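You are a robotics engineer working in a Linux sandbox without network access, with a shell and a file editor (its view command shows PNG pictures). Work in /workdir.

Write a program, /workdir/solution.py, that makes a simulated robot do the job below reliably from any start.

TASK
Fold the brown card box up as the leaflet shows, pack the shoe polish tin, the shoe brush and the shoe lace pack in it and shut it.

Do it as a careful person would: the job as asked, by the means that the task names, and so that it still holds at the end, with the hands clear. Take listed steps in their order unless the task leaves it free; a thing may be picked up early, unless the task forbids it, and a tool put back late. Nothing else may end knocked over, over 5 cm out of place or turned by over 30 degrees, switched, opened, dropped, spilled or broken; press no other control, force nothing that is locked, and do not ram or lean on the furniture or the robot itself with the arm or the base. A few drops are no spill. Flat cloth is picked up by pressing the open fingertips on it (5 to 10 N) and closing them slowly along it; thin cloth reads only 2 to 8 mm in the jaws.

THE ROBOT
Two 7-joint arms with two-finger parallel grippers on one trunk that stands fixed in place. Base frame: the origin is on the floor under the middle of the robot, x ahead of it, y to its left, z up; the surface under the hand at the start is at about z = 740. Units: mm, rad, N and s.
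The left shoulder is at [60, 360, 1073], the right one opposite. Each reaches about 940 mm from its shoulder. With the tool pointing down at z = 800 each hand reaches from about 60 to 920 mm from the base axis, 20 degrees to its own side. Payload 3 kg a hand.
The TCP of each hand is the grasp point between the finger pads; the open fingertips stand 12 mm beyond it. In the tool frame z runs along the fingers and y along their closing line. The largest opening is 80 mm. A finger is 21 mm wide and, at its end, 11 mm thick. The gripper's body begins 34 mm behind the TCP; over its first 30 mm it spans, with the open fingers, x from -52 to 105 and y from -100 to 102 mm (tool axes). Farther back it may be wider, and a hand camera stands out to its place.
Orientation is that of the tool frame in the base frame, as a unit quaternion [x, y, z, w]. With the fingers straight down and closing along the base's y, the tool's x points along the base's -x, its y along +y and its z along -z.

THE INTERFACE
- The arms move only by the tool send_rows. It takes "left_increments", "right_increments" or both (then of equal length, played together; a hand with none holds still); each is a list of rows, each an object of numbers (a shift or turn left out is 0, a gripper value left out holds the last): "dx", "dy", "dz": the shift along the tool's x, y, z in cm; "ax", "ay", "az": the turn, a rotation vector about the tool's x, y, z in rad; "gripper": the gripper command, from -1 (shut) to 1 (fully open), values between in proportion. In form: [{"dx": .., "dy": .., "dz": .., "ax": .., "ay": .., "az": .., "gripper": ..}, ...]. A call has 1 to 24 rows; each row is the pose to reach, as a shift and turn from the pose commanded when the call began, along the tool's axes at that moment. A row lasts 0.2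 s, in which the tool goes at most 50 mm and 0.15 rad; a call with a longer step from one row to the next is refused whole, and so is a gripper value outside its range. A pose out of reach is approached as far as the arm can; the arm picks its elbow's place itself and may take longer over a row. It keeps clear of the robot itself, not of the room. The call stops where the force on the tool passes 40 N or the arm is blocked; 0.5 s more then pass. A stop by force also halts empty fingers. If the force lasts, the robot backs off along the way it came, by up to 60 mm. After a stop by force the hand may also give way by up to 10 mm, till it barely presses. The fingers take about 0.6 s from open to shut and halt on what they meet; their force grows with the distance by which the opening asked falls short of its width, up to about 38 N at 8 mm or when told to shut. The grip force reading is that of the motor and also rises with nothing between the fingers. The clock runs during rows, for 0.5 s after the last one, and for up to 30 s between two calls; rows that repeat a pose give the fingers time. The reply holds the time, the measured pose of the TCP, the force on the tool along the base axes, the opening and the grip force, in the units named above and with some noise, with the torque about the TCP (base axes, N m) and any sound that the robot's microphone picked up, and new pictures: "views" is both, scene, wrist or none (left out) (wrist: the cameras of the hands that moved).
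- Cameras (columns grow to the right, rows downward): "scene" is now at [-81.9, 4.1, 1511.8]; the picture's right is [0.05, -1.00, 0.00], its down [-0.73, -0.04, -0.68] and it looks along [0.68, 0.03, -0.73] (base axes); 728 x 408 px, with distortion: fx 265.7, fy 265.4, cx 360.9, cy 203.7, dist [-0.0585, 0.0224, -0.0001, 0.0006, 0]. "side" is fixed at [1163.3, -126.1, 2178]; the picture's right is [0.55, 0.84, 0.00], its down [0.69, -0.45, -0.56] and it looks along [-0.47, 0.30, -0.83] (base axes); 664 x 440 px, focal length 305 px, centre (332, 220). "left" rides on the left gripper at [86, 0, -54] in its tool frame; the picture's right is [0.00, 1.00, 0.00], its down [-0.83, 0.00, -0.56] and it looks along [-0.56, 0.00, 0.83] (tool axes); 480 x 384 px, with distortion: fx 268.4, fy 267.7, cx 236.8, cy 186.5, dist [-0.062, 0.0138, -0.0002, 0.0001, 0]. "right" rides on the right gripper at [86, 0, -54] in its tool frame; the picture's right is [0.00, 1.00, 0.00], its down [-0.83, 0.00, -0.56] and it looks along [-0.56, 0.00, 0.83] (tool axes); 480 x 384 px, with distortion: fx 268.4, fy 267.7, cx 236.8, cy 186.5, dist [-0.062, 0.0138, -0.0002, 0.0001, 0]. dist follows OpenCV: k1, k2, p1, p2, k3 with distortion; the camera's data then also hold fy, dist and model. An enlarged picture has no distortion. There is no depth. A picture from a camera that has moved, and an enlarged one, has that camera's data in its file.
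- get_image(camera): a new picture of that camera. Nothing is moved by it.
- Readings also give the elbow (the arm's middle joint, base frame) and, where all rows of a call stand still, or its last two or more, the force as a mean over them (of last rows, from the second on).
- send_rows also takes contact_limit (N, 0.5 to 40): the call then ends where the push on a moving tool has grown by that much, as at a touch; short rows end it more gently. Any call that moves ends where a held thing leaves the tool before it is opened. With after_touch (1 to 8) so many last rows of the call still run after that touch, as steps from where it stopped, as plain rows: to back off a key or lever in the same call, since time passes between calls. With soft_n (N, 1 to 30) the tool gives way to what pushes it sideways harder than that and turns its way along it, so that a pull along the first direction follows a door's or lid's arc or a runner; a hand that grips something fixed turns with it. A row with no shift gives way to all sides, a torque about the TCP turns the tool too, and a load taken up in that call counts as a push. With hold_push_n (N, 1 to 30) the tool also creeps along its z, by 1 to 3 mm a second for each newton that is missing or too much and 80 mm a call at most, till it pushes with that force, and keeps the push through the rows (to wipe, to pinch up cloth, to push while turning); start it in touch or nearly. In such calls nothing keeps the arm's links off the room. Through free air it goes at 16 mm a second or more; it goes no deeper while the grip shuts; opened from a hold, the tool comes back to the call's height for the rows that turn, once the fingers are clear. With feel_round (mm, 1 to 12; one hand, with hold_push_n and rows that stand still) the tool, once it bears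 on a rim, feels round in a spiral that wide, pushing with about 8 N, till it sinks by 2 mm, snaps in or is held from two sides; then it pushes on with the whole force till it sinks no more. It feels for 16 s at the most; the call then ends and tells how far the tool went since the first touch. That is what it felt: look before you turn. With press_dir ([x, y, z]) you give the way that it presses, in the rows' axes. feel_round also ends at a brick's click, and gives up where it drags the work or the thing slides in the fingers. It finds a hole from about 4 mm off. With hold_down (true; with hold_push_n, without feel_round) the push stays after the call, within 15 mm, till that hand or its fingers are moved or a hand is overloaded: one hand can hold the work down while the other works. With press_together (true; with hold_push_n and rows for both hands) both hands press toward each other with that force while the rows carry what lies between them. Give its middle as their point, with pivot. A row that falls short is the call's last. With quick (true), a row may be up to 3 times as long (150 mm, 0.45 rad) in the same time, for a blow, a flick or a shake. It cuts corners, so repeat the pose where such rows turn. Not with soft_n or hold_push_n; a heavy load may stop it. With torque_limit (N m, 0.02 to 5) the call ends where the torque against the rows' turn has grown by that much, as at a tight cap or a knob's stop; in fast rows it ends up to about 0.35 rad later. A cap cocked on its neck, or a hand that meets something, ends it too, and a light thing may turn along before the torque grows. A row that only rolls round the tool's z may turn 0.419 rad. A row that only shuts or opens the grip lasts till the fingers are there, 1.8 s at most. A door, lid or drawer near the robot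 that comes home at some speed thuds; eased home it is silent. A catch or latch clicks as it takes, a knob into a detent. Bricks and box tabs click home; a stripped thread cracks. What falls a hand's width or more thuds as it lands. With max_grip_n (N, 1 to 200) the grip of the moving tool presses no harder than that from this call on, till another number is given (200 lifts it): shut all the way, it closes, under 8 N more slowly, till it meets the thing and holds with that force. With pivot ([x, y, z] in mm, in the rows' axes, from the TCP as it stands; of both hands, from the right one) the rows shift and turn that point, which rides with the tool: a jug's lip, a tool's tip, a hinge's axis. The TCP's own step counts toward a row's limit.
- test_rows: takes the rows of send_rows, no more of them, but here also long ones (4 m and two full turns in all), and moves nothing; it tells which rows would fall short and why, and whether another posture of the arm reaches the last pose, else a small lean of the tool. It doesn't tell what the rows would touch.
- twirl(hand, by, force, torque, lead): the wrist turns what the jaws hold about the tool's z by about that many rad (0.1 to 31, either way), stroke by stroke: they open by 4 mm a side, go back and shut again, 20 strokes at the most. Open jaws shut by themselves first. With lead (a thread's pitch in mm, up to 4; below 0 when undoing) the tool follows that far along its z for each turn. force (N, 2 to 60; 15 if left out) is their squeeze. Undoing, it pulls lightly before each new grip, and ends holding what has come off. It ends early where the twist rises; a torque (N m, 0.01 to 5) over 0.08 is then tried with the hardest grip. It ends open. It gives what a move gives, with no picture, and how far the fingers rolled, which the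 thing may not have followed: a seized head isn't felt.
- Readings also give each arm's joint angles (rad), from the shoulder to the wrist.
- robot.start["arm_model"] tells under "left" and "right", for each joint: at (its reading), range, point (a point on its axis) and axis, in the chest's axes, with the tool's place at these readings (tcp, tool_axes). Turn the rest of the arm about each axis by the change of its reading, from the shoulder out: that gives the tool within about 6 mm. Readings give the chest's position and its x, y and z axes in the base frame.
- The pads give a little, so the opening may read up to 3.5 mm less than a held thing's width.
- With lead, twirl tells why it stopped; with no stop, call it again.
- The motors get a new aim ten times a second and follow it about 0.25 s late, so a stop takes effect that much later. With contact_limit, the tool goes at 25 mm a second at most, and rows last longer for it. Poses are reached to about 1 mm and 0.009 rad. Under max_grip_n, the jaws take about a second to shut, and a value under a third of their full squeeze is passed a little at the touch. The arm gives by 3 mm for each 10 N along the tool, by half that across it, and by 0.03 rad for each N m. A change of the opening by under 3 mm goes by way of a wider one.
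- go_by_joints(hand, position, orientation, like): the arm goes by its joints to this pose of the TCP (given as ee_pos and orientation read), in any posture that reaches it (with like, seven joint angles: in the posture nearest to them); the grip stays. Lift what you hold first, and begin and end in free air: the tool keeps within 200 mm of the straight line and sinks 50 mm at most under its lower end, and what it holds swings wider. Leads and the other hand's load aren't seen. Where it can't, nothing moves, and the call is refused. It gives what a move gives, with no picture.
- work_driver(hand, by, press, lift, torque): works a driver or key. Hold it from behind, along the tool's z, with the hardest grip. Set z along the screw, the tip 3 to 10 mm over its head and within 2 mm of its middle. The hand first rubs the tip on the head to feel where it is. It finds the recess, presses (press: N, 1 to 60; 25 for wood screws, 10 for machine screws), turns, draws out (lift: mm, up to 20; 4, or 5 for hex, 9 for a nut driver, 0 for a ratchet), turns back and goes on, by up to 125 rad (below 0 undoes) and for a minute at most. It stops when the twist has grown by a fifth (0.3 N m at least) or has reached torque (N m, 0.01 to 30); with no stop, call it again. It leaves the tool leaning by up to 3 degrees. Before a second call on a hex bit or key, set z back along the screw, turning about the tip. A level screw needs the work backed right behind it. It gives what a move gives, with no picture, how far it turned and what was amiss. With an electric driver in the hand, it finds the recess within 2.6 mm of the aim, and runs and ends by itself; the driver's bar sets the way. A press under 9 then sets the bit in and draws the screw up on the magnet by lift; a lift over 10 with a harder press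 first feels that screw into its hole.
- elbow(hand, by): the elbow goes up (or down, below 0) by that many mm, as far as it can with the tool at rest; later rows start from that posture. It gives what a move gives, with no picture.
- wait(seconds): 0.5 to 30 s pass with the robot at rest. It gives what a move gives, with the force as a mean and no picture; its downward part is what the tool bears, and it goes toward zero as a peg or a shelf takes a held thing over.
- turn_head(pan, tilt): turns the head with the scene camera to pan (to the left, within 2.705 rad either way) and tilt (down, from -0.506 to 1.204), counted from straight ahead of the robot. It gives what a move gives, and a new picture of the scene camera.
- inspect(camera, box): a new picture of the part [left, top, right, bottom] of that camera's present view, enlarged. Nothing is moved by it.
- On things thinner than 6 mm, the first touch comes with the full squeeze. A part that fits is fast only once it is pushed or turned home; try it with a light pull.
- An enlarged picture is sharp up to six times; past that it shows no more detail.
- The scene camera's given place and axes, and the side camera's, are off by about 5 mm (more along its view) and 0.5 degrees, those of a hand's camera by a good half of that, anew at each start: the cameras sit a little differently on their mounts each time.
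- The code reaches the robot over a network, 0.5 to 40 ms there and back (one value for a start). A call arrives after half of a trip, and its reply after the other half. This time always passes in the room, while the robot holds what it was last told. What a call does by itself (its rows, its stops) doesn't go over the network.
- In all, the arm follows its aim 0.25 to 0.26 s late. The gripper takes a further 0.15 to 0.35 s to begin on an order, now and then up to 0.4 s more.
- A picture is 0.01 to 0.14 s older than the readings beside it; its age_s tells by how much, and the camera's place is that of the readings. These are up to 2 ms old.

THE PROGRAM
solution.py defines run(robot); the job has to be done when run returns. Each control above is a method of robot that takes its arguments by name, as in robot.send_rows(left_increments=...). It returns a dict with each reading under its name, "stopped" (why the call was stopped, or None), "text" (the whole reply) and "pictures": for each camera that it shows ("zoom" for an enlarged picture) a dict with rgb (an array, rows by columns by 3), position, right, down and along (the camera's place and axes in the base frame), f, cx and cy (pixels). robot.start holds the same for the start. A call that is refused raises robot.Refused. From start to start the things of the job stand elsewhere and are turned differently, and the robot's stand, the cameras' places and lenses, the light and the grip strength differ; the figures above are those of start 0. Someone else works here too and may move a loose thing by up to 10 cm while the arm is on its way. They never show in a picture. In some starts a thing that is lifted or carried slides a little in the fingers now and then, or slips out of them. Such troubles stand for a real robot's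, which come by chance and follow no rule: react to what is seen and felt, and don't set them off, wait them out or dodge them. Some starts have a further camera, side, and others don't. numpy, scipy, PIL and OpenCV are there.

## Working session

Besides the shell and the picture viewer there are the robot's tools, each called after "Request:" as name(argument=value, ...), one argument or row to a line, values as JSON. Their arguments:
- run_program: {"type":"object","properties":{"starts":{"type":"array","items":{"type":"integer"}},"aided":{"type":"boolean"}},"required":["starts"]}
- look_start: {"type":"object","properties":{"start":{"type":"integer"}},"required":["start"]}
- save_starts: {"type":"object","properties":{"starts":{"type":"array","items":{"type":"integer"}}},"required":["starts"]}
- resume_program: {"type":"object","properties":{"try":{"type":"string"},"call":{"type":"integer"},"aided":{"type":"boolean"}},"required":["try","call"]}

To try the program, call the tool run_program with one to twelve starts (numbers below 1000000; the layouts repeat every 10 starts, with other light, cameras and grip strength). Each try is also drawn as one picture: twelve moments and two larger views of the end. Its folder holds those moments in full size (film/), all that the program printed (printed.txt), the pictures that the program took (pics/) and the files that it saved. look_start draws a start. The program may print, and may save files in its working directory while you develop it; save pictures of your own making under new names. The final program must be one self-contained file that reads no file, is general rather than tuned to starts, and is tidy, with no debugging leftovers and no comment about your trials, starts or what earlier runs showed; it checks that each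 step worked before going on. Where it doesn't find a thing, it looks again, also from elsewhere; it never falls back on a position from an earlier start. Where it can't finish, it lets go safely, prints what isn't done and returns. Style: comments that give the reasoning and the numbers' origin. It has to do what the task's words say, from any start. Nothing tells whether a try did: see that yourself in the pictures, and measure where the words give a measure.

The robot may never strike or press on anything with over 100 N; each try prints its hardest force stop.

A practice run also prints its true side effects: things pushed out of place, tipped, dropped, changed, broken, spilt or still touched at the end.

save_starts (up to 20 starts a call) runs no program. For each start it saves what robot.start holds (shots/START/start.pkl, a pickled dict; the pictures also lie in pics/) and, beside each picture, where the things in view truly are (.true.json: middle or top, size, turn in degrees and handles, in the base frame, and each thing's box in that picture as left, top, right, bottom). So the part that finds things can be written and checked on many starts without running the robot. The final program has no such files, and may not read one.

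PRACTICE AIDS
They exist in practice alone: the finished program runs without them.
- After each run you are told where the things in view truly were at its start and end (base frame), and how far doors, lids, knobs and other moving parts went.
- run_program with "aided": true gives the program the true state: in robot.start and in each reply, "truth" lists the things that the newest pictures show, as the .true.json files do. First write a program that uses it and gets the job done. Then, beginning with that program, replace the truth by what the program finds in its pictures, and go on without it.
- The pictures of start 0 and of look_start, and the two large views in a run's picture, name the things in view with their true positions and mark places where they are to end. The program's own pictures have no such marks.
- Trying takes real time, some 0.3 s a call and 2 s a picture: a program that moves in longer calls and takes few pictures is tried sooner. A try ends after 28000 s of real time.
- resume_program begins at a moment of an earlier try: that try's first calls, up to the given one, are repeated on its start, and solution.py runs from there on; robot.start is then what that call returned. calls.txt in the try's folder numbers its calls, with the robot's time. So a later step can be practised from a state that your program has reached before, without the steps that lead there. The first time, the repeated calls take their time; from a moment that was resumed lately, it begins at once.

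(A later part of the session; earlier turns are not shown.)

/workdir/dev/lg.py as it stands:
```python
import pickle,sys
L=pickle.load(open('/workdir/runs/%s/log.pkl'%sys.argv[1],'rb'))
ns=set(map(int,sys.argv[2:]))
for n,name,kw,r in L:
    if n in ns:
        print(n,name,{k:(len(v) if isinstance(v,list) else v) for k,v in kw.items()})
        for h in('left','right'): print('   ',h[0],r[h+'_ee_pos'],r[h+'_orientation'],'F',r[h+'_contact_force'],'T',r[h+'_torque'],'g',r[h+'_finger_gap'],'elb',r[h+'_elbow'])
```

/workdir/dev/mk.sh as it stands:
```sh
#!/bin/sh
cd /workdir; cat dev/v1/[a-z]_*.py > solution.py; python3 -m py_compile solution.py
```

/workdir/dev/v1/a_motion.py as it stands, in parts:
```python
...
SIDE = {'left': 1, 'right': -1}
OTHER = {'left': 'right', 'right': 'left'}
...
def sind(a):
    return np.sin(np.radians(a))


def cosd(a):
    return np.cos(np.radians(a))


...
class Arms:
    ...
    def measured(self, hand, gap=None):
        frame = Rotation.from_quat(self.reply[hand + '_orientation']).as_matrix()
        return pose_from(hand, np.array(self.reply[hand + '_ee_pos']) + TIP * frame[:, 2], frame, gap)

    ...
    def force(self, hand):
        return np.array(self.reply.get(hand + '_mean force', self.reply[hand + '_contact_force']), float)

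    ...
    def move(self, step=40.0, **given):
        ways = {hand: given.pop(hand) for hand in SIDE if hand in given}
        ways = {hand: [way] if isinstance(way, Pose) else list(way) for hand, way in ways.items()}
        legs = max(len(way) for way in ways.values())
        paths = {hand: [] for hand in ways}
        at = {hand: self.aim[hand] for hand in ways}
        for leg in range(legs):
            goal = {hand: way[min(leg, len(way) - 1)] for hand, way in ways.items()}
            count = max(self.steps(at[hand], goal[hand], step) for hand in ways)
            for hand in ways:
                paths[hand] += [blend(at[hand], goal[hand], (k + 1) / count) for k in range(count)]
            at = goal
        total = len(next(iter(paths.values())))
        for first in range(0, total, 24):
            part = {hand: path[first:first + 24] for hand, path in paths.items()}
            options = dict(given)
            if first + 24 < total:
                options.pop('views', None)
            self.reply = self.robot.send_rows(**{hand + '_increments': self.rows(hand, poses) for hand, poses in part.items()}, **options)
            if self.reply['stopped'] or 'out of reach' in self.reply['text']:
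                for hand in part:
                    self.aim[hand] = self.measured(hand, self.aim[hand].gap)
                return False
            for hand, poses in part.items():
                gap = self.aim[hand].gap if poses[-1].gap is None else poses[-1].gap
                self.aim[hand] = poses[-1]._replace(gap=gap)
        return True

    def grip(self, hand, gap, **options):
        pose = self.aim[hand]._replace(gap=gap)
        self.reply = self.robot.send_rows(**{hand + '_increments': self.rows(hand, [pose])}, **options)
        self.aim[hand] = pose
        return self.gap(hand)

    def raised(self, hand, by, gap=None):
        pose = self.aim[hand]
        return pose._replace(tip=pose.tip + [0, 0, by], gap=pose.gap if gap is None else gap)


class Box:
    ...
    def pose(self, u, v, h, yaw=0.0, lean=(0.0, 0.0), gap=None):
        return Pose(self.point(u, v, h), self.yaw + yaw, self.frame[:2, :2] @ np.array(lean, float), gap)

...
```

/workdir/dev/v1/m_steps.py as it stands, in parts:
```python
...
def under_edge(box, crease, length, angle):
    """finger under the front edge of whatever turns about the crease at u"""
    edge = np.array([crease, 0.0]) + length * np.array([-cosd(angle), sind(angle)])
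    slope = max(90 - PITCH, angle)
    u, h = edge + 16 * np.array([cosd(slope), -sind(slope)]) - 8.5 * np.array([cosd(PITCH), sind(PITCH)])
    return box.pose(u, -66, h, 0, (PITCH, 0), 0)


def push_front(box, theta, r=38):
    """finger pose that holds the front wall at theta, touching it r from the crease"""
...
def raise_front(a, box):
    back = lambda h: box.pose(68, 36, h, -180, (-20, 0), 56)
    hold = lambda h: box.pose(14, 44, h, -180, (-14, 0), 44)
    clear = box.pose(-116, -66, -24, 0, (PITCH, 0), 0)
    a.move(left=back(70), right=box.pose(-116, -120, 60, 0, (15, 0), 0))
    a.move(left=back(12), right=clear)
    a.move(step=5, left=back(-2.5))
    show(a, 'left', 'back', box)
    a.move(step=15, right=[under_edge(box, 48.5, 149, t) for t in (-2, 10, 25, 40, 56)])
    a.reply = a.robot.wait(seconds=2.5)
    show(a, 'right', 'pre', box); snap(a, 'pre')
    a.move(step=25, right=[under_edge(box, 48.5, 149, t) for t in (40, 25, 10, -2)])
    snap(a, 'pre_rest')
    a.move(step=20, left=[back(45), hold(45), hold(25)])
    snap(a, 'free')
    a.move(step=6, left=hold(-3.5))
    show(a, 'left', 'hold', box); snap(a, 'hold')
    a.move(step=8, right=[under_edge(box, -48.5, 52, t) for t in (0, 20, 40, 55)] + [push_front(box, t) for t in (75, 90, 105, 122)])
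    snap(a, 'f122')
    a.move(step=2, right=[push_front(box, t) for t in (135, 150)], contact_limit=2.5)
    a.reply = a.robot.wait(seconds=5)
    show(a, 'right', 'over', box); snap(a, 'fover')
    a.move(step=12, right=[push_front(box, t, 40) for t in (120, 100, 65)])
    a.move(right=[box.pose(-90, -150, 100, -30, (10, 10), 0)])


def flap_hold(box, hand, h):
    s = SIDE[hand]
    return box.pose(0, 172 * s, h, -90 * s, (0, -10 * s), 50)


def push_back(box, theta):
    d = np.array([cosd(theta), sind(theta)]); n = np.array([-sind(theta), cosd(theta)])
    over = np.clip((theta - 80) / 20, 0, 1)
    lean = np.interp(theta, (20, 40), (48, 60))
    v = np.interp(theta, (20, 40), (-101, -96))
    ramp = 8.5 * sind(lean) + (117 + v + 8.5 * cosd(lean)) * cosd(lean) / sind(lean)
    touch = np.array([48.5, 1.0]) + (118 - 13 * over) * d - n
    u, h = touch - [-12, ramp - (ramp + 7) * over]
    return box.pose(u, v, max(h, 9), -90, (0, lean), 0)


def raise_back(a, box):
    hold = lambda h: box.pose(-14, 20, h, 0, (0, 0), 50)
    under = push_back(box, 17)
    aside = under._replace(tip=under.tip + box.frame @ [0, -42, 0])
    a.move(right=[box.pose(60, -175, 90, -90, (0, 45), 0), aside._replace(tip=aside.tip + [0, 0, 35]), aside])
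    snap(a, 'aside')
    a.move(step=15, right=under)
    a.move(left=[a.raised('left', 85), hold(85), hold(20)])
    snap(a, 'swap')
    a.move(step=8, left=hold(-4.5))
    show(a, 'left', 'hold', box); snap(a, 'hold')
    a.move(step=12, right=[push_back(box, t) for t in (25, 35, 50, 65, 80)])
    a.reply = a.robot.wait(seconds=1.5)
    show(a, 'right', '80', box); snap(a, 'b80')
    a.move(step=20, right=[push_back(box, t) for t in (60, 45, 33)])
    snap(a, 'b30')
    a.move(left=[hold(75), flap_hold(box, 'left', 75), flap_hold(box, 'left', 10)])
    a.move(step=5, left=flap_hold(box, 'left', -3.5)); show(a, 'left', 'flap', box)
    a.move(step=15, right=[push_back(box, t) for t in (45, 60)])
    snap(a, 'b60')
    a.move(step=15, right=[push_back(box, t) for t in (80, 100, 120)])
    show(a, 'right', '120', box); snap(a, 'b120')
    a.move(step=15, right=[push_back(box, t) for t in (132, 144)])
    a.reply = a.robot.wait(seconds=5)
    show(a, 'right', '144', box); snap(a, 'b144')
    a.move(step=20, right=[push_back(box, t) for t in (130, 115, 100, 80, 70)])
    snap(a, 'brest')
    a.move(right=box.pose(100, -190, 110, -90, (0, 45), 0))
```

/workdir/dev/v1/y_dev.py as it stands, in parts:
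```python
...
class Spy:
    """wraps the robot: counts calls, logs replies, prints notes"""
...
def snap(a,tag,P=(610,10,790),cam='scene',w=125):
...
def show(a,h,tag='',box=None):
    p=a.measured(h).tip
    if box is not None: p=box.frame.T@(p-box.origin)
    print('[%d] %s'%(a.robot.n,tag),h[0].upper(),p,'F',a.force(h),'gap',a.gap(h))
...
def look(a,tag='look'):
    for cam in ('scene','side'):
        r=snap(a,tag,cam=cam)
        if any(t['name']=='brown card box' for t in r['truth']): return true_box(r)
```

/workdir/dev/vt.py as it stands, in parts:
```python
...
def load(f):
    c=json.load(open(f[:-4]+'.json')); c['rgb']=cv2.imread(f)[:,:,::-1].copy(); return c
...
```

View /tmp/m.png

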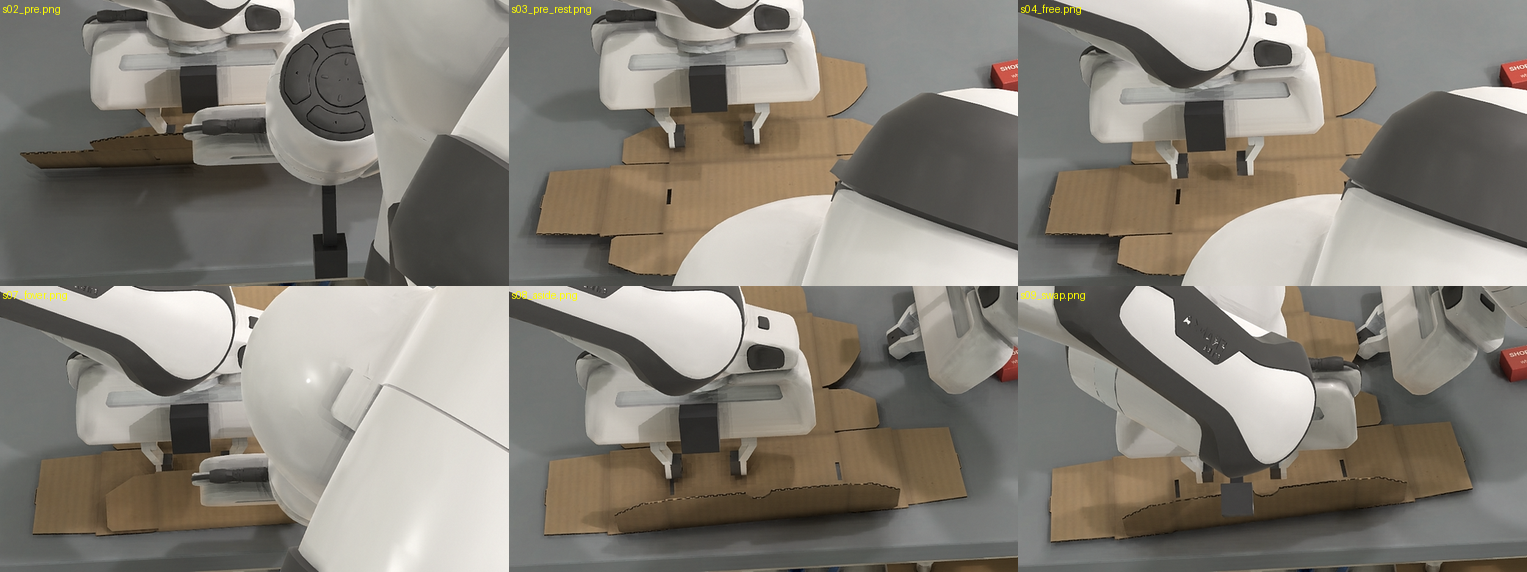

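```bash
cd /workdir; sed -i 's/    if n in ns:/    if n in ns and "left_ee_pos" in r:/' dev/lg.py; python3 dev/lg.py 017_start9 22 24 25 27 28 29 31 32; python3 - <<'E'
import pickle
L=pickle.load(open('/workdir/runs/017_start9/log.pkl','rb'))
for n,name,kw,r in L:
    if n==29: print(r['text']); print(len(kw['right_increments']))
E
```

```text
22 send_rows {'right_increments': 17}
    l [603.0, 55.9, 756.0] [0.993, 0.004, -0.12, 0.001] F [-1.2, 1.1, 15.3] T [0.06, -0.11, 0.21] g 44.0 elb [361.4, 341.4, 1196.7]
    r [539.8, -51.8, 778.2] [0.0, 0.951, 0.001, 0.31] F [-2.8, 1.4, 0.6] T [0.0, -0.01, -0.03] g 0.0 elb [152.9, -93.9, 1232.4]
24 send_rows {'right_increments': 13, 'contact_limit': 2.5}
    l [603.0, 55.7, 756.3] [0.993, 0.003, -0.119, 0.0] F [-0.3, 0.5, 2.4] T [0.01, 0.0, -0.03] g 44.0 elb [362.9, 339.9, 1202.0]
    r [555.1, -52.3, 774.8] [0.0, 0.951, 0.002, 0.311] F [-0.4, -0.3, 2.0] T [0.02, -0.01, 0.02] g 0.0 elb [168.1, -93.7, 1229.9]
25 wait {'seconds': 5}
    l [603.1, 55.8, 756.3] [0.993, 0.003, -0.119, 0.0] F [-1.1, -0.7, 1.3] T [0.02, 0.01, 0.01] g 44.0 elb [362.9, 339.9, 1202.0]
    r [555.0, -52.1, 774.6] [0.0, 0.951, 0.002, 0.31] F [0.3, 0.2, 0.3] T [-0.01, 0.02, 0.0] g 0.0 elb [168.1, -93.7, 1229.9]
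27 send_rows {'right_increments': 7}
    l [603.1, 55.9, 756.3] [0.993, 0.003, -0.119, 0.0] F [-0.2, -0.1, 1.0] T [0.0, -0.03, 0.02] g 44.0 elb [362.9, 339.9, 1202.0]
    r [503.3, -50.6, 781.4] [0.002, 0.952, -0.003, 0.306] F [0.0, -0.6, 0.5] T [0.03, -0.01, 0.0] g 0.0 elb [119.0, -89.6, 1242.4]
28 send_rows {'right_increments': 6}
    l [603.2, 55.7, 756.3] [0.993, 0.003, -0.119, 0.0] F [-0.4, -0.1, 0.2] T [0.0, -0.01, 0.0] g 44.0 elb [362.9, 339.9, 1202.0]
    r [490.7, -137.3, 851.7] [0.259, 0.958, 0.106, 0.062] F [-1.3, 0.7, 0.3] T [-0.03, 0.0, 0.01] g 0.0 elb [204.2, -326.2, 1363.1]
29 send_rows {'right_increments': 15}
    l [603.3, 55.7, 756.3] [0.993, 0.004, -0.12, 0.0] F [-0.6, -0.2, -0.8] T [0.02, 0.01, 0.03] g 44.0 elb [362.9, 339.9, 1202.0]
    r [757.9, -139.6, 756.0] [0.648, 0.645, 0.284, -0.29] F [0.5, 0.0, 0.0] T [0.02, -0.01, -0.04] g 0.0 elb [378.2, -409.3, 1134.3]
31 send_rows {'right_increments': 3}
    l [603.3, 55.9, 756.4] [0.993, 0.004, -0.119, 0.001] F [0.2, 0.2, 0.7] T [-0.02, 0.03, 0.0] g 44.0 elb [362.9, 339.9, 1202.0]
    r [759.3, -97.9, 756.8] [0.647, 0.646, 0.287, -0.286] F [0.0, -0.6, -0.7] T [0.02, -0.01, 0.02] g 0.0 elb [379.8, -386.7, 1125.9]
32 send_rows {'left_increments': 24}
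    l [577.6, 34.4, 844.7] [0.192, 0.981, -0.003, -0.012] F [-1.1, -0.4, -0.7] T [0.0, 0.0, -0.03] g 48.9 elb [271.6, 266.9, 1305.8]
    r [759.4, -97.5, 756.8] [0.647, 0.646, 0.287, -0.286] F [0.8, 0.6, 0.0] T [-0.01, 0.03, -0.01] g 0.0 elb [383.9, -386.8, 1125.1]
time_s: 48.4
left_ee_pos: [603.3, 55.7, 756.3]
left_orientation: [0.993, 0.004, -0.12, 0.0]
left_contact_force: [-0.6, -0.2, -0.8]
left_torque: [0.02, 0.01, 0.03]
left_finger_gap: 44.0
left_finger_force: 0.2
left_joint angles: [-0.113, 0.974, 0.686, 1.674, -0.574, 0.955, -2.337]
left_elbow: [362.9, 339.9, 1202.0]
right_ee_pos: [757.9, -139.6, 756.0]
right_orientation: [0.648, 0.645, 0.284, -0.29]
right_contact_force: [0.5, 0.0, 0.0]
right_torque: [0.02, -0.01, -0.04]
right_finger_gap: 0.0
right_finger_force: 0.2
right_joint angles: [-0.316, 1.182, 0.653, 1.414, 0.377, 0.698, 1.255]
right_elbow: [378.2, -409.3, 1134.3]
right joints allow a turn about the tool's z of: [1.047, -5.411]
chest position: [0.0, 0.0, 1073.0]
chest axes: [[1.0, 0.0001, 0.0], [-0.0001, 1.0, 0.0], [0.0, 0.0, 1.0]]
head pan, tilt: [-0.065, 0.782]
stops so far: 1, the hardest at 40 N
stopped in row 15 (right hand): the force on the tool passed its limit at 40 N (the readings are from after the stop); the commanded pose is now the measured one
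15
```

```bash
cd /workdir; python3 - <<'E'
s=open('dev/v1/a_motion.py').read()
s=s.replace('''            if self.reply['stopped'] or 'out of reach' in self.reply['text']:
                for hand in part:
''','''            if self.reply['stopped'] or 'out of reach' in self.reply['text']:
                for hand in SIDE if self.reply['stopped'] else part:
''')
open('dev/v1/a_motion.py','w').write(s)
E
cat > dev/v1/z_run.py <<'E'

def run(robot):
    a=Arms(Spy(robot,0))
    T=Box([735,190,740],0)
    def touch(yaw,lean,h0,gap=0):
        a.move(left=T.pose(0,0,h0+25,yaw,lean,gap))
        a.move(left=T.pose(0,0,h0,yaw,lean,gap))
        a.move(step=1.5,left=T.pose(0,0,h0-30,yaw,lean,gap),contact_limit=2.5)
        m=a.measured('left')
        print(yaw,lean,'tip h %.1f'%(m.tip[2]-740),m.lean,a.force('left'),a.reply['left_torque'])
        a.move(left=a.raised('left',30))
    touch(90,(0,0),8)
    touch(90,(0,-25),12)
    touch(90,(0,-42),16)
    touch(90,(0,-50),22)
    touch(90,(0,-60),35)
    touch(90,(0,-72),48)
    touch(90,(20,0),14)
    touch(90,(32,0),30)
    touch(0,(22,0),14)
    touch(0,(35,0),36)
    touch(0,(50,0),62)
E
dev/mk.sh
```

```text
(no output)
```

Request:
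run_program(
  starts=[9],
  aided=true,
)

```text
start 9: the program ran to its end; ended at 66 s after 44 calls; force stops 1, the hardest at 40 N; side effects: none; picture: runs/018_start9/film.png
truly, at the start (base frame, mm): brown card box middle [613.0, -2.0, 741.0], turned -90.0 degrees; shoe polish tin middle [624.0, 334.0, 749.0], turned -86.0 degrees; brown card box inside top [617.0, -2.0, 742.0], turned -90.0 degrees; shoe brush middle [615.0, -334.0, 751.0], turned -88.0 degrees; shoe lace pack middle [728.0, -262.0, 749.0], turned -78.0 degrees; brown card box right front ear middle [541.0, -101.0, 741.0], turned to -0.0 degrees (shut 90.0, open 0.0); brown card box right inner wall middle [614.0, -165.0, 741.0], turned to -0.0 degrees (shut 90.0, open 0.0); brown card box right wall top middle [614.0, -137.0, 741.0], turned to -0.0 degrees (shut 90.0, open 0.0); brown card box left inner wall middle [613.0, 161.0, 741.0], turned to -0.0 degrees (shut 90.0, open 0.0); brown card box right outer wall middle [613.0, -109.0, 741.0], turned to -0.0 degrees (shut 90.0, open 0.0); brown card box left wall top middle [613.0, 134.0, 741.0], turned to -0.0 degrees (shut 90.0, open 0.0); brown card box left outer wall middle [613.0, 105.0, 741.0], turned to -0.0 degrees (shut 90.0, open 0.0); brown card box left front ear middle [540.0, 97.0, 741.0], turned to -0.0 degrees (shut 90.0, open 0.0); brown card box left back ear middle [686.0, 98.0, 741.0], turned to 0.0 degrees (shut 90.0, open 0.0); brown card box front wall middle [539.0, -2.0, 741.0], turned to 0.0 degrees (shut 90.0, open 0.0); brown card box right back ear middle [686.0, -101.0, 741.0], turned to 0.0 degrees (shut 90.0, open 0.0)
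truly, at the end (base frame, mm): brown card box middle [613.0, -2.0, 741.0], turned -90.0 degrees; shoe polish tin middle [624.0, 334.0, 749.0], turned -86.0 degrees; brown card box inside top [617.0, -2.0, 742.0], turned -90.0 degrees; shoe brush middle [615.0, -334.0, 751.0], turned -88.0 degrees; shoe lace pack middle [728.0, -262.0, 749.0], turned -78.0 degrees; brown card box left back ear middle [686.0, 98.0, 741.0], turned to 0.0 degrees (shut 90.0, open 0.0); brown card box left lid wing middle [762.0, 90.0, 741.0], turned to -0.0 degrees (shut 90.0, open 0.0); brown card box left inner wall middle [613.0, 161.0, 741.0], turned to 0.0 degrees (shut 90.0, open 0.0); brown card box left wall top middle [613.0, 133.0, 741.0], turned to -0.0 degrees (shut 90.0, open 0.0); brown card box left outer wall middle [613.0, 105.0, 741.0], turned to 0.0 degrees (shut 90.0, open 0.0); brown card box lid middle [761.0, -1.0, 741.0], turned to -0.0 degrees (shut 90.0, open 0.0); brown card box back wall middle [688.0, -2.0, 741.0], turned to 0.0 degrees (shut 90.0, open 0.0); brown card box left front ear middle [540.0, 97.0, 741.0], turned to -0.0 degrees (shut 90.0, open 0.0); brown card box tuck flap middle [831.0, -1.0, 741.0], turned to -0.0 degrees (shut 90.0, open 0.0); brown card box front wall middle [539.0, -2.0, 741.0], turned to -0.0 degrees (shut 90.0, open 0.0); brown card box right lid wing middle [763.0, -93.0, 741.0], turned to 0.0 degrees (shut 90.0, open 0.0)
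truly, parts that move: brown card box right front ear turns from 90 (shut) to 0 (open) degrees: -0 at the start, -0 to -0 on the way, -0 at the end; brown card box right inner wall turns from 90 (shut) to 0 (open) degrees: -0 at the start, -0 to -0 on the way, -0 at the end; brown card box right wall top turns from 90 (shut) to 0 (open) degrees: -0 at the start, -0 to -0 on the way, -0 at the end; brown card box left inner wall turns from 90 (shut) to 0 (open) degrees: -0 at the start, -0 to -0 on the way, 0 at the end; brown card box right outer wall turns from 90 (shut) to 0 (open) degrees: -0 at the start, -0 to -0 on the way, -0 at the end; brown card box left wall top turns from 90 (shut) to 0 (open) degrees: -0 at the start, -0 to -0 on the way, -0 at the end; brown card box left outer wall turns from 90 (shut) to 0 (open) degrees: -0 at the start, -0 to -0 on the way, 0 at the end; brown card box left front ear turns from 90 (shut) to 0 (open) degrees: -0 at the start, -0 to -0 on the way, -0 at the end
 8 (left hand): the force on the tool changed by as much as was asked; the commanded pose now lies on the row's line, as far along as the tool got []
90 (0, 0) tip h 0.0 [0.2 0.2] [-0.4  0.1  0.2] [-0.01, -0.04, 0.0]
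   NOTE 7 stopped in row 7 (left hand): the force on the tool changed by as much as was asked; the commanded pose now lies on the row's line, as far along as the tool got []
90 (0, -25) tip h 4.4 [ -0.1 -25.1] [1.1 0.4 0.4] [-0.02, 0.0, 0.01]
   NOTE 11 stopped in row 8 (left hand): the force on the tool changed by as much as was asked; the commanded pose now lies on the row's line, as far along as the tool got []
90 (0, -42) tip h 7.1 [ -0.3 -42.2] [-0.2  0.3  0.3] [-0.03, 0.01, 0.02]
   NOTE 15 stopped in row 11 (left hand): the force on the tool changed by as much as was asked; the commanded pose now lies on the row's line, as far along as the tool got []
90 (0, -50) tip h 8.2 [ -0.2 -49.8] [-0.6  0.3  0. ] [0.03, 0.02, -0.03]
   NOTE 19 stopped in row 14 (left hand): the force on the tool changed by as much as was asked; the commanded pose now lies on the row's line, as far along as the tool got []
90 (0, -60) tip h 16.9 [  0.4 -60.1] [0.2 0.1 0.9] [-0.01, 0.03, 0.0]
   NOTE 23 stopped in row 13 (left hand): the force on the tool changed by as much as was asked; the commanded pose now lies on the row's line, as far along as the tool got []
90 (0, -72) tip h 31.8 [ -0.3 -72. ] [0.1 0.  0.4] [0.01, -0.04, 0.0]
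   NOTE 27 stopped in row 9 (left hand): the force on the tool changed by as much as was asked; the commanded pose now lies on the row's line, as far along as the tool got []
90 (20, 0) tip h 3.5 [20.3 -0.2] [-1.4 -0.1  0.2] [0.0, -0.01, -0.02]
   NOTE 31 stopped in row 11 (left hand): the force on the tool changed by as much as was asked; the commanded pose now lies on the row's line, as far along as the tool got []
90 (32, 0) tip h 15.7 [31.8  0.2] [-0.4  0.4  1.6] [-0.03, 0.08, -0.06]
   NOTE 35 stopped in row 9 (left hand): the force on the tool passed its limit at 40 N (the readings are from after the stop); the commanded pose is now the measured one []
0 (22, 0) tip h 4.0 [21.9 -0.1] [0.9 0.5 0.7] [-0.02, 0.02, -0.01]
0 (35, 0) tip h 6.7 [35.   0.1] [ 0.1 -0.2  0.7] [-0.01, 0.11, -0.01]
   NOTE 43 stopped in row 19 (left hand): the force on the tool changed by as much as was asked; the commanded pose now lies on the row's line, as far along as the tool got []
0 (50, 0) tip h 35.8 [50.1  0.3] [-0.4 -0.1 -0.2] [-0.01, 0.06, -0.01]
```

```bash
cd /workdir; grep -v NOTE runs/018_start9/printed.txt
```

```text
90 (0, 0) tip h 0.0 [0.2 0.2] [-0.4  0.1  0.2] [-0.01, -0.04, 0.0]
90 (0, -25) tip h 4.4 [ -0.1 -25.1] [1.1 0.4 0.4] [-0.02, 0.0, 0.01]
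90 (0, -42) tip h 7.1 [ -0.3 -42.2] [-0.2  0.3  0.3] [-0.03, 0.01, 0.02]
90 (0, -50) tip h 8.2 [ -0.2 -49.8] [-0.6  0.3  0. ] [0.03, 0.02, -0.03]
90 (0, -60) tip h 16.9 [  0.4 -60.1] [0.2 0.1 0.9] [-0.01, 0.03, 0.0]
90 (0, -72) tip h 31.8 [ -0.3 -72. ] [0.1 0.  0.4] [0.01, -0.04, 0.0]
90 (20, 0) tip h 3.5 [20.3 -0.2] [-1.4 -0.1  0.2] [0.0, -0.01, -0.02]
90 (32, 0) tip h 15.7 [31.8  0.2] [-0.4  0.4  1.6] [-0.03, 0.08, -0.06]
0 (22, 0) tip h 4.0 [21.9 -0.1] [0.9 0.5 0.7] [-0.02, 0.02, -0.01]
0 (35, 0) tip h 6.7 [35.   0.1] [ 0.1 -0.2  0.7] [-0.01, 0.11, -0.01]
0 (50, 0) tip h 35.8 [50.1  0.3] [-0.4 -0.1 -0.2] [-0.01, 0.06, -0.01]
```

```bash
cd /workdir
python3 - <<'E'
s=open('dev/v1/m_steps.py').read()
s=s.replace('8.5 *','10.5 *')
s=s.replace('''    a.move(step=25, right=[under_edge(box, 48.5, 149, t) for t in (40, 25, 10, -2)])
''','''    away = under_edge(box, 48.5, 149, 20)
    a.move(step=20, right=[under_edge(box, 48.5, 149, t) for t in (42, 30, 20)] + [away._replace(tip=away.tip + box.frame @ [-35, 0, -5]), clear._replace(tip=clear.tip + box.frame @ [-15, 0, 0])])
''')
s=s.replace('''    a.move(step=2, right=[push_front(box, t) for t in (135, 150)], contact_limit=2.5)
    a.reply = a.robot.wait(seconds=5)
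''','''    for t in (134, 137, 140, 143, 146):
        a.move(step=5, right=[push_front(box, t)] * 3)
        show(a, 'right', t, box)
        if np.linalg.norm(a.force('right')) > 3: break
    a.reply = a.robot.wait(seconds=3)
''')
s=s.replace("(20, 40), (-101, -96))","(20, 40), (-99, -92))").replace("max(h, 9)","max(h, 11.5)").replace("(ramp + 7)","(ramp + 9)")
s=s.replace("aside._replace(tip=aside.tip + [0, 0, 35]), aside])","aside._replace(tip=aside.tip + [0, 0, 22])])\n    a.move(step=6, right=aside)")
s=s.replace("a.move(step=8, right=[under_edge(box, -48.5, 52, t) for t in (0, 20, 40, 55)]","a.move(step=8, right=[clear] + [under_edge(box, -48.5, 52, t) for t in (0, 20, 40, 55)]")
open('dev/v1/m_steps.py','w').write(s)
E
cat > dev/v1/z_run.py <<'E'

def run(robot):
    a=Arms(Spy(robot,7))
    box=look(a)
    raise_front(a,box)
    box.origin+=[2,-1,0]
    raise_back(a,box)
    box=look(a)
E
dev/mk.sh
```

```text
(no output)
```

Request:
resume_program(
  try="runs/013_start9",
  call=7,
  aided=true,
)

```text
start 9: the program ran to its end; ended at 91 s after 52 calls; force stops 0; side effects: care box left inner is still touched; picture: runs/019_start9/film.png
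truly, at the start (base frame, mm): brown card box middle [613.0, -2.0, 741.0], turned -90.0 degrees; shoe polish tin middle [624.0, 334.0, 749.0], turned -86.0 degrees; brown card box inside top [617.0, -2.0, 742.0], turned -90.0 degrees; shoe brush middle [615.0, -334.0, 751.0], turned -88.0 degrees; shoe lace pack middle [728.0, -262.0, 749.0], turned -78.0 degrees; brown card box right front ear middle [541.0, -101.0, 741.0], turned to -0.0 degrees (shut 90.0, open 0.0); brown card box right inner wall middle [614.0, -165.0, 741.0], turned to -0.0 degrees (shut 90.0, open 0.0); brown card box right wall top middle [614.0, -137.0, 741.0], turned to -0.0 degrees (shut 90.0, open 0.0); brown card box left inner wall middle [613.0, 161.0, 741.0], turned to -0.0 degrees (shut 90.0, open 0.0); brown card box right outer wall middle [613.0, -109.0, 741.0], turned to -0.0 degrees (shut 90.0, open 0.0); brown card box left wall top middle [613.0, 134.0, 741.0], turned to -0.0 degrees (shut 90.0, open 0.0); brown card box left outer wall middle [613.0, 105.0, 741.0], turned to -0.0 degrees (shut 90.0, open 0.0); brown card box left front ear middle [540.0, 97.0, 741.0], turned to -0.0 degrees (shut 90.0, open 0.0); brown card box left back ear middle [686.0, 98.0, 741.0], turned to 0.0 degrees (shut 90.0, open 0.0); brown card box front wall middle [539.0, -2.0, 741.0], turned to 0.0 degrees (shut 90.0, open 0.0); brown card box right back ear middle [686.0, -101.0, 741.0], turned to 0.0 degrees (shut 90.0, open 0.0)
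truly, at the end (base frame, mm): brown card box middle [580.0, 10.0, 741.0], turned -91.0 degrees; shoe polish tin middle [624.0, 334.0, 749.0], turned -86.0 degrees; brown card box inside top [584.0, 10.0, 742.0], turned -91.0 degrees; shoe brush middle [615.0, -334.0, 751.0], turned -88.0 degrees; shoe lace pack middle [728.0, -262.0, 749.0], turned -78.0 degrees; brown card box left inner wall middle [583.0, 173.0, 741.0], turned to 0.1 degrees (shut 90.0, open 0.0); brown card box left wall top middle [582.0, 145.0, 741.0], turned to -0.1 degrees (shut 90.0, open 0.0); brown card box left outer wall middle [582.0, 117.0, 741.0], turned to -0.0 degrees (shut 90.0, open 0.0); brown card box left back ear middle [637.0, 108.0, 764.0], turned to -0.7 degrees (shut 90.0, open 0.0); brown card box left front ear middle [529.0, 110.0, 765.0], turned to -1.2 degrees (shut 90.0, open 0.0); brown card box right lid wing middle [644.0, -81.0, 840.0], turned to 24.2 degrees (shut 90.0, open 0.0); brown card box left lid wing middle [655.0, 100.0, 838.0], turned to 0.2 degrees (shut 90.0, open 0.0); brown card box right back ear middle [633.0, -90.0, 764.0], turned to 0.1 degrees (shut 90.0, open 0.0); brown card box right inner wall middle [577.0, -153.0, 741.0], turned to 0.2 degrees (shut 90.0, open 0.0); brown card box right wall top middle [578.0, -125.0, 741.0], turned to -0.2 degrees (shut 90.0, open 0.0); brown card box right outer wall middle [578.0, -97.0, 741.0], turned to 0.0 degrees (shut 90.0, open 0.0)
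truly, parts that move: brown card box right front ear turns from 90 (shut) to 0 (open) degrees: -0 at the start, -2.3 to 0.1 on the way, -1.2 at the end; brown card box right inner wall turns from 90 (shut) to 0 (open) degrees: -0 at the start, -0 to 0.3 on the way, 0.2 at the end; brown card box right wall top turns from 90 (shut) to 0 (open) degrees: -0 at the start, -0.2 to -0 on the way, -0.2 at the end; brown card box left inner wall turns from 90 (shut) to 0 (open) degrees: -0 at the start, -0 to 3.8 on the way, 0.1 at the end; brown card box right outer wall turns from 90 (shut) to 0 (open) degrees: -0 at the start, -0 to 0.5 on the way, 0 at the end; brown card box left wall top turns from 90 (shut) to 0 (open) degrees: -0 at the start, -0.2 to 4.6 on the way, -0.1 at the end; brown card box left outer wall turns from 90 (shut) to 0 (open) degrees: -0 at the start, -0 to 2.2 on the way, -0 at the end; brown card box left front ear turns from 90 (shut) to 0 (open) degrees: -0 at the start, -2.3 to -0 on the way, -1.2 at the end
[9] look box[584, 14, 741] y0 t0
[12] back L [69.9 35.1  5.1] F [-4.4  2.2 15.5] gap 56.1
[14] pre R [-35.2 -65.9 104.4] F [-0.7  0.1 -0.3] gap 0.0
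[15] pre box[606, 13, 780] y0 t55 LoW=1 bW=55 fW=4
[17] pre_rest box[589, 13, 759] y0 t22 LoW=1 bW=22 fW=1
[19] free box[589, 13, 759] y0 t22 LoW=1 bW=22 fW=1
[20] hold L [15.3 42.6  4.3] F [-3.5  1.3 16.2] gap 44.0
[21] hold box[586, 12, 741] y0 t0 bW=22 fW=1
[23] f122 box[589, 11, 741] y1 t0 bW=22 fW=111
[24] 134 R [-29.3 -66.1  24.8] F [-1.5  0.1  0.3] gap 0.0
[25] 137 R [-26.2 -66.1  24.6] F [-1.7 -0.1  0.3] gap 0.0
[26] 140 R [-22.9 -66.3  24.2] F [-1.8  0.4  0.5] gap 0.0
[27] 143 R [-20.3 -65.8  24.2] F [-1.5  0.2  0.6] gap 0.0
[28] 146 R [-16.9 -65.9  24.1] F [-3.   0.6  0.7] gap 0.0
[29] over R [-16.7 -65.9  24.1] F [-2.3 -0.   0.4] gap 0.0
[30] fover box[590, 11, 741] y2 t0 LfE=-2 RfE=-2 bW=22 fW=138
[35] aside box[590, 11, 741] y2 t0 LfE=-1 bW=22 fW=81
[39] swap box[589, 11, 742] y2 t1 LfE=-1 RfE=-1 bW=22 fW=81
[40] hold L [-12.6  18.8   2. ] F [-6.6  2.8 16.3] gap 49.9
[41] hold box[590, 10, 741] y2 t0 LfE=-1 RfE=-1 bW=22 fW=81
[43] 80 R [ 82.1 -92.   90.1] F [ 0.8 -0.4  0.1] gap 0.0
[44] b80 box[590, 10, 741] y2 t0 LfE=-1 Lid=6 RLidw=8 bW=83 fW=81
[46] b30 box[590, 10, 741] y2 t0 LfE=-1 Lid=1 RLidw=1 RfE=-1 bW=39 fW=81
[48] flap L [  0.9 170.4   3.5] F [-3.7  1.4 13.8] gap 49.4
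[50] b60 box[590, 10, 746] y2 t3 LWt=1 LfE=-1 Lid=2 LoW=2 RLidw=7 bW=61
[51] 120 R [  9.1 -92.8 101.5] F [ 1.4 -1.6 -0.5] gap 0.0
[52] b120 box[590, 12, 763] y2 t10 LWt=5 LbE=-2 LfE=-1 LiW=4 LoW=2 RLidw=23 RfE=-1
[54] 144 R [-23.9 -92.4  71.6] F [ 1.1 -0.7  0.1] gap 0.0
[55] b144 box[580, 11, 756] y-1 t7 LWt=3 LbE=-3 LfE=-1 LiW=2 LoW=2 RLidw=46 RfE=-1
[57] brest box[580, 10, 741] y-1 t0 LbE=-1 LfE=-1 Lid=1 RLidw=24 bW=75
[59] look box[580, 10, 741] y-1 t0 LbE=-1 LfE=-1 RLidw=24
```

```bash
cd /workdir; python3 - <<'E'
s=open('dev/v1/m_steps.py').read()
i=s.index("def push_back"); j=s.index("def raise_back")
s=s[:i]+'''def push_back(box, theta):
    d = np.array([cosd(theta), sind(theta)]); n = np.array([-sind(theta), cosd(theta)])
    lean = np.interp(theta, (20, 40), (48, 60))
    v = np.interp(theta, (20, 40), (-99, -92))
    ramp = 10.5 * sind(lean) + (117 + v + 10.5 * cosd(lean)) * cosd(lean) / sind(lean)
    reach = 11.5 * sind(theta) + max(ramp * cosd(theta), -9 * cosd(theta)) + 1
    u, h = np.array([48.5, 1.0]) + np.interp(theta, (20, 80, 140), (116, 98, 86)) * d - reach * n
    return box.pose(u, v, max(h, 11.5), -90, (0, lean), 0)


'''+s[j:]
s=s.replace("(0, -10 * s), 50)","(0, -10 * s), 64)").replace("flap_hold(box, 'left', -3.5)","flap_hold(box, 'left', -5)")
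s=s.replace("for t in (132, 144)])","for t in (132, 143)])")
open('dev/v1/m_steps.py','w').write(s)
E
cat >> dev/v1/m_steps.py <<'E'


def finish_back(a, box):
    a.move(step=5, left=flap_hold(box, 'left', 10))
    a.move(step=5, left=flap_hold(box, 'left', -5)); show(a, 'left', 'flap', box)
    a.move(step=15, right=[push_back(box, t) for t in (35, 45, 60)])
    snap(a, 'b60')
    a.move(step=15, right=[push_back(box, t) for t in (80, 90, 100, 120)])
    show(a, 'right', '120', box); snap(a, 'b120')
    a.move(step=15, right=[push_back(box, t) for t in (132, 143)])
    show(a, 'right', '143', box); snap(a, 'b143')
    a.reply = a.robot.wait(seconds=4)
    show(a, 'right', '143', box); snap(a, 'b143')
    a.move(step=20, right=[push_back(box, t) for t in (130, 115, 100, 90, 80, 70)])
    snap(a, 'brest')
    a.move(right=box.pose(100, -190, 110, -90, (0, 45), 0))
E
cat > dev/v1/z_run.py <<'E'

def run(robot):
    a=Arms(Spy(robot,47))
    box=look(a)
    finish_back(a,box)
    box=look(a)
E
dev/mk.sh; sed -n 40,50p runs/019_start9/calls.txt
```

```text
40 62.9 s send_rows
41 63.0 s inspect
42 66.0 s send_rows
43 68.0 s wait
44 68.0 s inspect
45 70.0 s send_rows
46 70.1 s inspect
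47 73.9 s send_rows
48 75.0 s send_rows
49 76.6 s send_rows
50 76.6 s inspect
```

Request:
resume_program(
  try="runs/019_start9",
  call=47,
  aided=true,
)

```text
start 9: the program ran to its end; ended at 91 s after 16 calls; force stops 0; side effects: care box left inner is still touched; picture: runs/020_start9/film.png
truly, at the start (base frame, mm): brown card box middle [613.0, -2.0, 741.0], turned -90.0 degrees; shoe polish tin middle [624.0, 334.0, 749.0], turned -86.0 degrees; brown card box inside top [617.0, -2.0, 742.0], turned -90.0 degrees; shoe brush middle [615.0, -334.0, 751.0], turned -88.0 degrees; shoe lace pack middle [728.0, -262.0, 749.0], turned -78.0 degrees; brown card box right front ear middle [541.0, -101.0, 741.0], turned to -0.0 degrees (shut 90.0, open 0.0); brown card box right inner wall middle [614.0, -165.0, 741.0], turned to -0.0 degrees (shut 90.0, open 0.0); brown card box right wall top middle [614.0, -137.0, 741.0], turned to -0.0 degrees (shut 90.0, open 0.0); brown card box left inner wall middle [613.0, 161.0, 741.0], turned to -0.0 degrees (shut 90.0, open 0.0); brown card box right outer wall middle [613.0, -109.0, 741.0], turned to -0.0 degrees (shut 90.0, open 0.0); brown card box left wall top middle [613.0, 134.0, 741.0], turned to -0.0 degrees (shut 90.0, open 0.0); brown card box left outer wall middle [613.0, 105.0, 741.0], turned to -0.0 degrees (shut 90.0, open 0.0); brown card box left front ear middle [540.0, 97.0, 741.0], turned to -0.0 degrees (shut 90.0, open 0.0); brown card box left back ear middle [686.0, 98.0, 741.0], turned to 0.0 degrees (shut 90.0, open 0.0); brown card box front wall middle [539.0, -2.0, 741.0], turned to 0.0 degrees (shut 90.0, open 0.0); brown card box right back ear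 middle [686.0, -101.0, 741.0], turned to 0.0 degrees (shut 90.0, open 0.0)
truly, at the end (base frame, mm): brown card box middle [590.0, 11.0, 741.0], turned -88.0 degrees; shoe polish tin middle [624.0, 334.0, 749.0], turned -86.0 degrees; brown card box inside top [594.0, 11.0, 742.0], turned -88.0 degrees; shoe brush middle [615.0, -334.0, 751.0], turned -88.0 degrees; shoe lace pack middle [728.0, -262.0, 749.0], turned -78.0 degrees; brown card box left inner wall middle [584.0, 174.0, 741.0], turned to 0.2 degrees (shut 90.0, open 0.0); brown card box left wall top middle [585.0, 146.0, 741.0], turned to -0.2 degrees (shut 90.0, open 0.0); brown card box left outer wall middle [586.0, 118.0, 741.0], turned to -0.0 degrees (shut 90.0, open 0.0); brown card box left front ear middle [533.0, 108.0, 765.0], turned to -1.2 degrees (shut 90.0, open 0.0); brown card box left back ear middle [641.0, 112.0, 764.0], turned to -1.3 degrees (shut 90.0, open 0.0); brown card box right lid wing middle [663.0, -78.0, 839.0], turned to 5.0 degrees (shut 90.0, open 0.0); brown card box left lid wing middle [658.0, 105.0, 839.0], turned to 0.2 degrees (shut 90.0, open 0.0); brown card box right back ear middle [648.0, -86.0, 765.0], turned to -0.0 degrees (shut 90.0, open 0.0); brown card box right inner wall middle [596.0, -152.0, 741.0], turned to 0.3 degrees (shut 90.0, open 0.0); brown card box right wall top middle [595.0, -124.0, 741.0], turned to -0.1 degrees (shut 90.0, open 0.0); brown card box right outer wall middle [594.0, -96.0, 741.0], turned to 0.0 degrees (shut 90.0, open 0.0)
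truly, parts that move: brown card box right front ear turns from 90 (shut) to 0 (open) degrees: -0 at the start, -2.3 to -0 on the way, -1.2 at the end; brown card box right inner wall turns from 90 (shut) to 0 (open) degrees: -0 at the start, -0 to 0.3 on the way, 0.3 at the end; brown card box right wall top turns from 90 (shut) to 0 (open) degrees: -0 at the start, -0.2 to -0 on the way, -0.1 at the end; brown card box left inner wall turns from 90 (shut) to 0 (open) degrees: -0 at the start, -0 to 0.8 on the way, 0.2 at the end; brown card box right outer wall turns from 90 (shut) to 0 (open) degrees: -0 at the start, -0 to 0.6 on the way, 0 at the end; brown card box left wall top turns from 90 (shut) to 0 (open) degrees: -0 at the start, -0.2 to 1.3 on the way, -0.2 at the end; brown card box left outer wall turns from 90 (shut) to 0 (open) degrees: -0 at the start, -0 to 1.9 on the way, -0 at the end; brown card box left front ear turns from 90 (shut) to 0 (open) degrees: -0 at the start, -2.3 to -0 on the way, -1.2 at the end
[49] look box[590, 11, 741] y2 t0 LfE=-1 Lid=1 RLidw=2 bW=38
[51] flap L [ -0.1 171.5   3.4] F [-7.8  2.3 21.5] gap 63.3
[53] b60 box[590, 11, 745] y2 t2 LfE=-1 Lid=2 LoW=1 RLidw=6 bW=59
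[54] 120 R [ 17.3 -92.3  87.4] F [ 1.1 -0.5  0.3] gap 0.0
[55] b120 box[590, 11, 749] y2 t4 LWt=1 LbE=-1 LfE=-1 LiW=1 LoW=2 RLidw=16 RfE=-1
[56] 143 R [-11.2 -92.   65.4] F [ 0.4 -0.1  0.5] gap 0.0
[57] b143 box[590, 11, 741] y2 t0 LbE=-1 LfE=-1 RLidw=10 RfE=-1
[58] 143 R [-11.1 -92.1  65.5] F [ 0.4 -0.1  0.4] gap 0.0
[59] b143 box[590, 11, 741] y2 t0 LbE=-1 LfE=-1 RLidw=10 RfE=-1
[61] brest box[590, 11, 741] y2 t0 LbE=-1 LfE=-1 Lid=1 RLidw=5 bW=76
[63] look box[590, 11, 741] y2 t0 LbE=-1 LfE=-1 RLidw=5
```

```bash
cd /workdir; python3 - <<'E'
s=open('dev/v1/m_steps.py').read()
s=s[:s.index("def finish_back")]
s=s.replace("a.move(step=15, right=[push_back(box, t) for t in (80, 100, 120)])","a.move(step=15, right=[push_back(box, t) for t in (80, 90, 100, 120)])")
s=s.replace("for t in (132, 143)])","for t in (135, 149)])").replace("(130, 115, 100, 80, 70)","(130, 115, 100, 90, 80, 70)")
s+='''
def fold_ears(a, box, hand):
    s, other = SIDE[hand], OTHER[hand]
    def at(u, v, h, gap=0, lean=48):
        return box.pose(u, v * s, h, 90 * s, (0, -lean * s), gap)
    a.move(**{hand: at(72, 150, 75), other: flap_hold(box, other, 75)})
    a.move(**{hand: at(72, 145, 35), other: flap_hold(box, other, 12)})
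    a.move(step=6, **{hand: at(72, 120, 14), other: flap_hold(box, other, -5)})
    show(a, other, 'hold', box)
    for e in (1, -1):
        a.move(step=10, **{hand: [at(72 * e, 118, 14), at(48 * e, 116, 14), at(34 * e, 106, 14), at(28 * e, 94, 14)]})
        snap(a, 'hook')
        if e == 1:
            a.move(step=25, **{hand: [at(45, 125, 16), at(45, 142, 30), at(-72, 142, 30)]})
            a.move(step=10, **{hand: at(-72, 120, 14)})
    a.move(step=20, **{hand: [at(-45, 125, 16), at(-45, 142, 30), at(0, 142, 30, 80)]})
    snap(a, 'hooked')
    a.move(step=8, **{hand: [at(0, 125, 16, 80), at(0, 108, 16, 80, 54)]})
    a.move(step=4, **{hand: [at(0, 104, 16, 60, 54), at(0, 94, 16, 44, 54)]})
    snap(a, 'e75')
    a.move(step=6, **{hand: [at(0, 67, 16, 44, 54)]})
    show(a, hand, 'in', box); snap(a, 'e135')
    a.grip(hand, 58)
    a.reply = a.robot.wait(seconds=3)
    show(a, hand, 'open', box); snap(a, 'e150')
    a.move(step=10, **{hand: [at(0, 72, 17, 40, 54), at(0, 115, 22, 40, 54)]})
    a.move(**{hand: at(0, 150, 75, 40), other: flap_hold(box, other, 75)})
'''
open('dev/v1/m_steps.py','w').write(s)
E
cat > dev/v1/z_run.py <<'E'

def run(robot):
    a=Arms(Spy(robot,63))
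    box=look(a)
    a.move(left=flap_hold(box,'left',30))
    fold_ears(a,box,'right')
    box=look(a)
    fold_ears(a,box,'left')
    box=look(a)
E
dev/mk.sh; tail -3 runs/020_start9/calls.txt
```

```text
61 89.4 s inspect
62 91.3 s send_rows
63 91.4 s inspect
```

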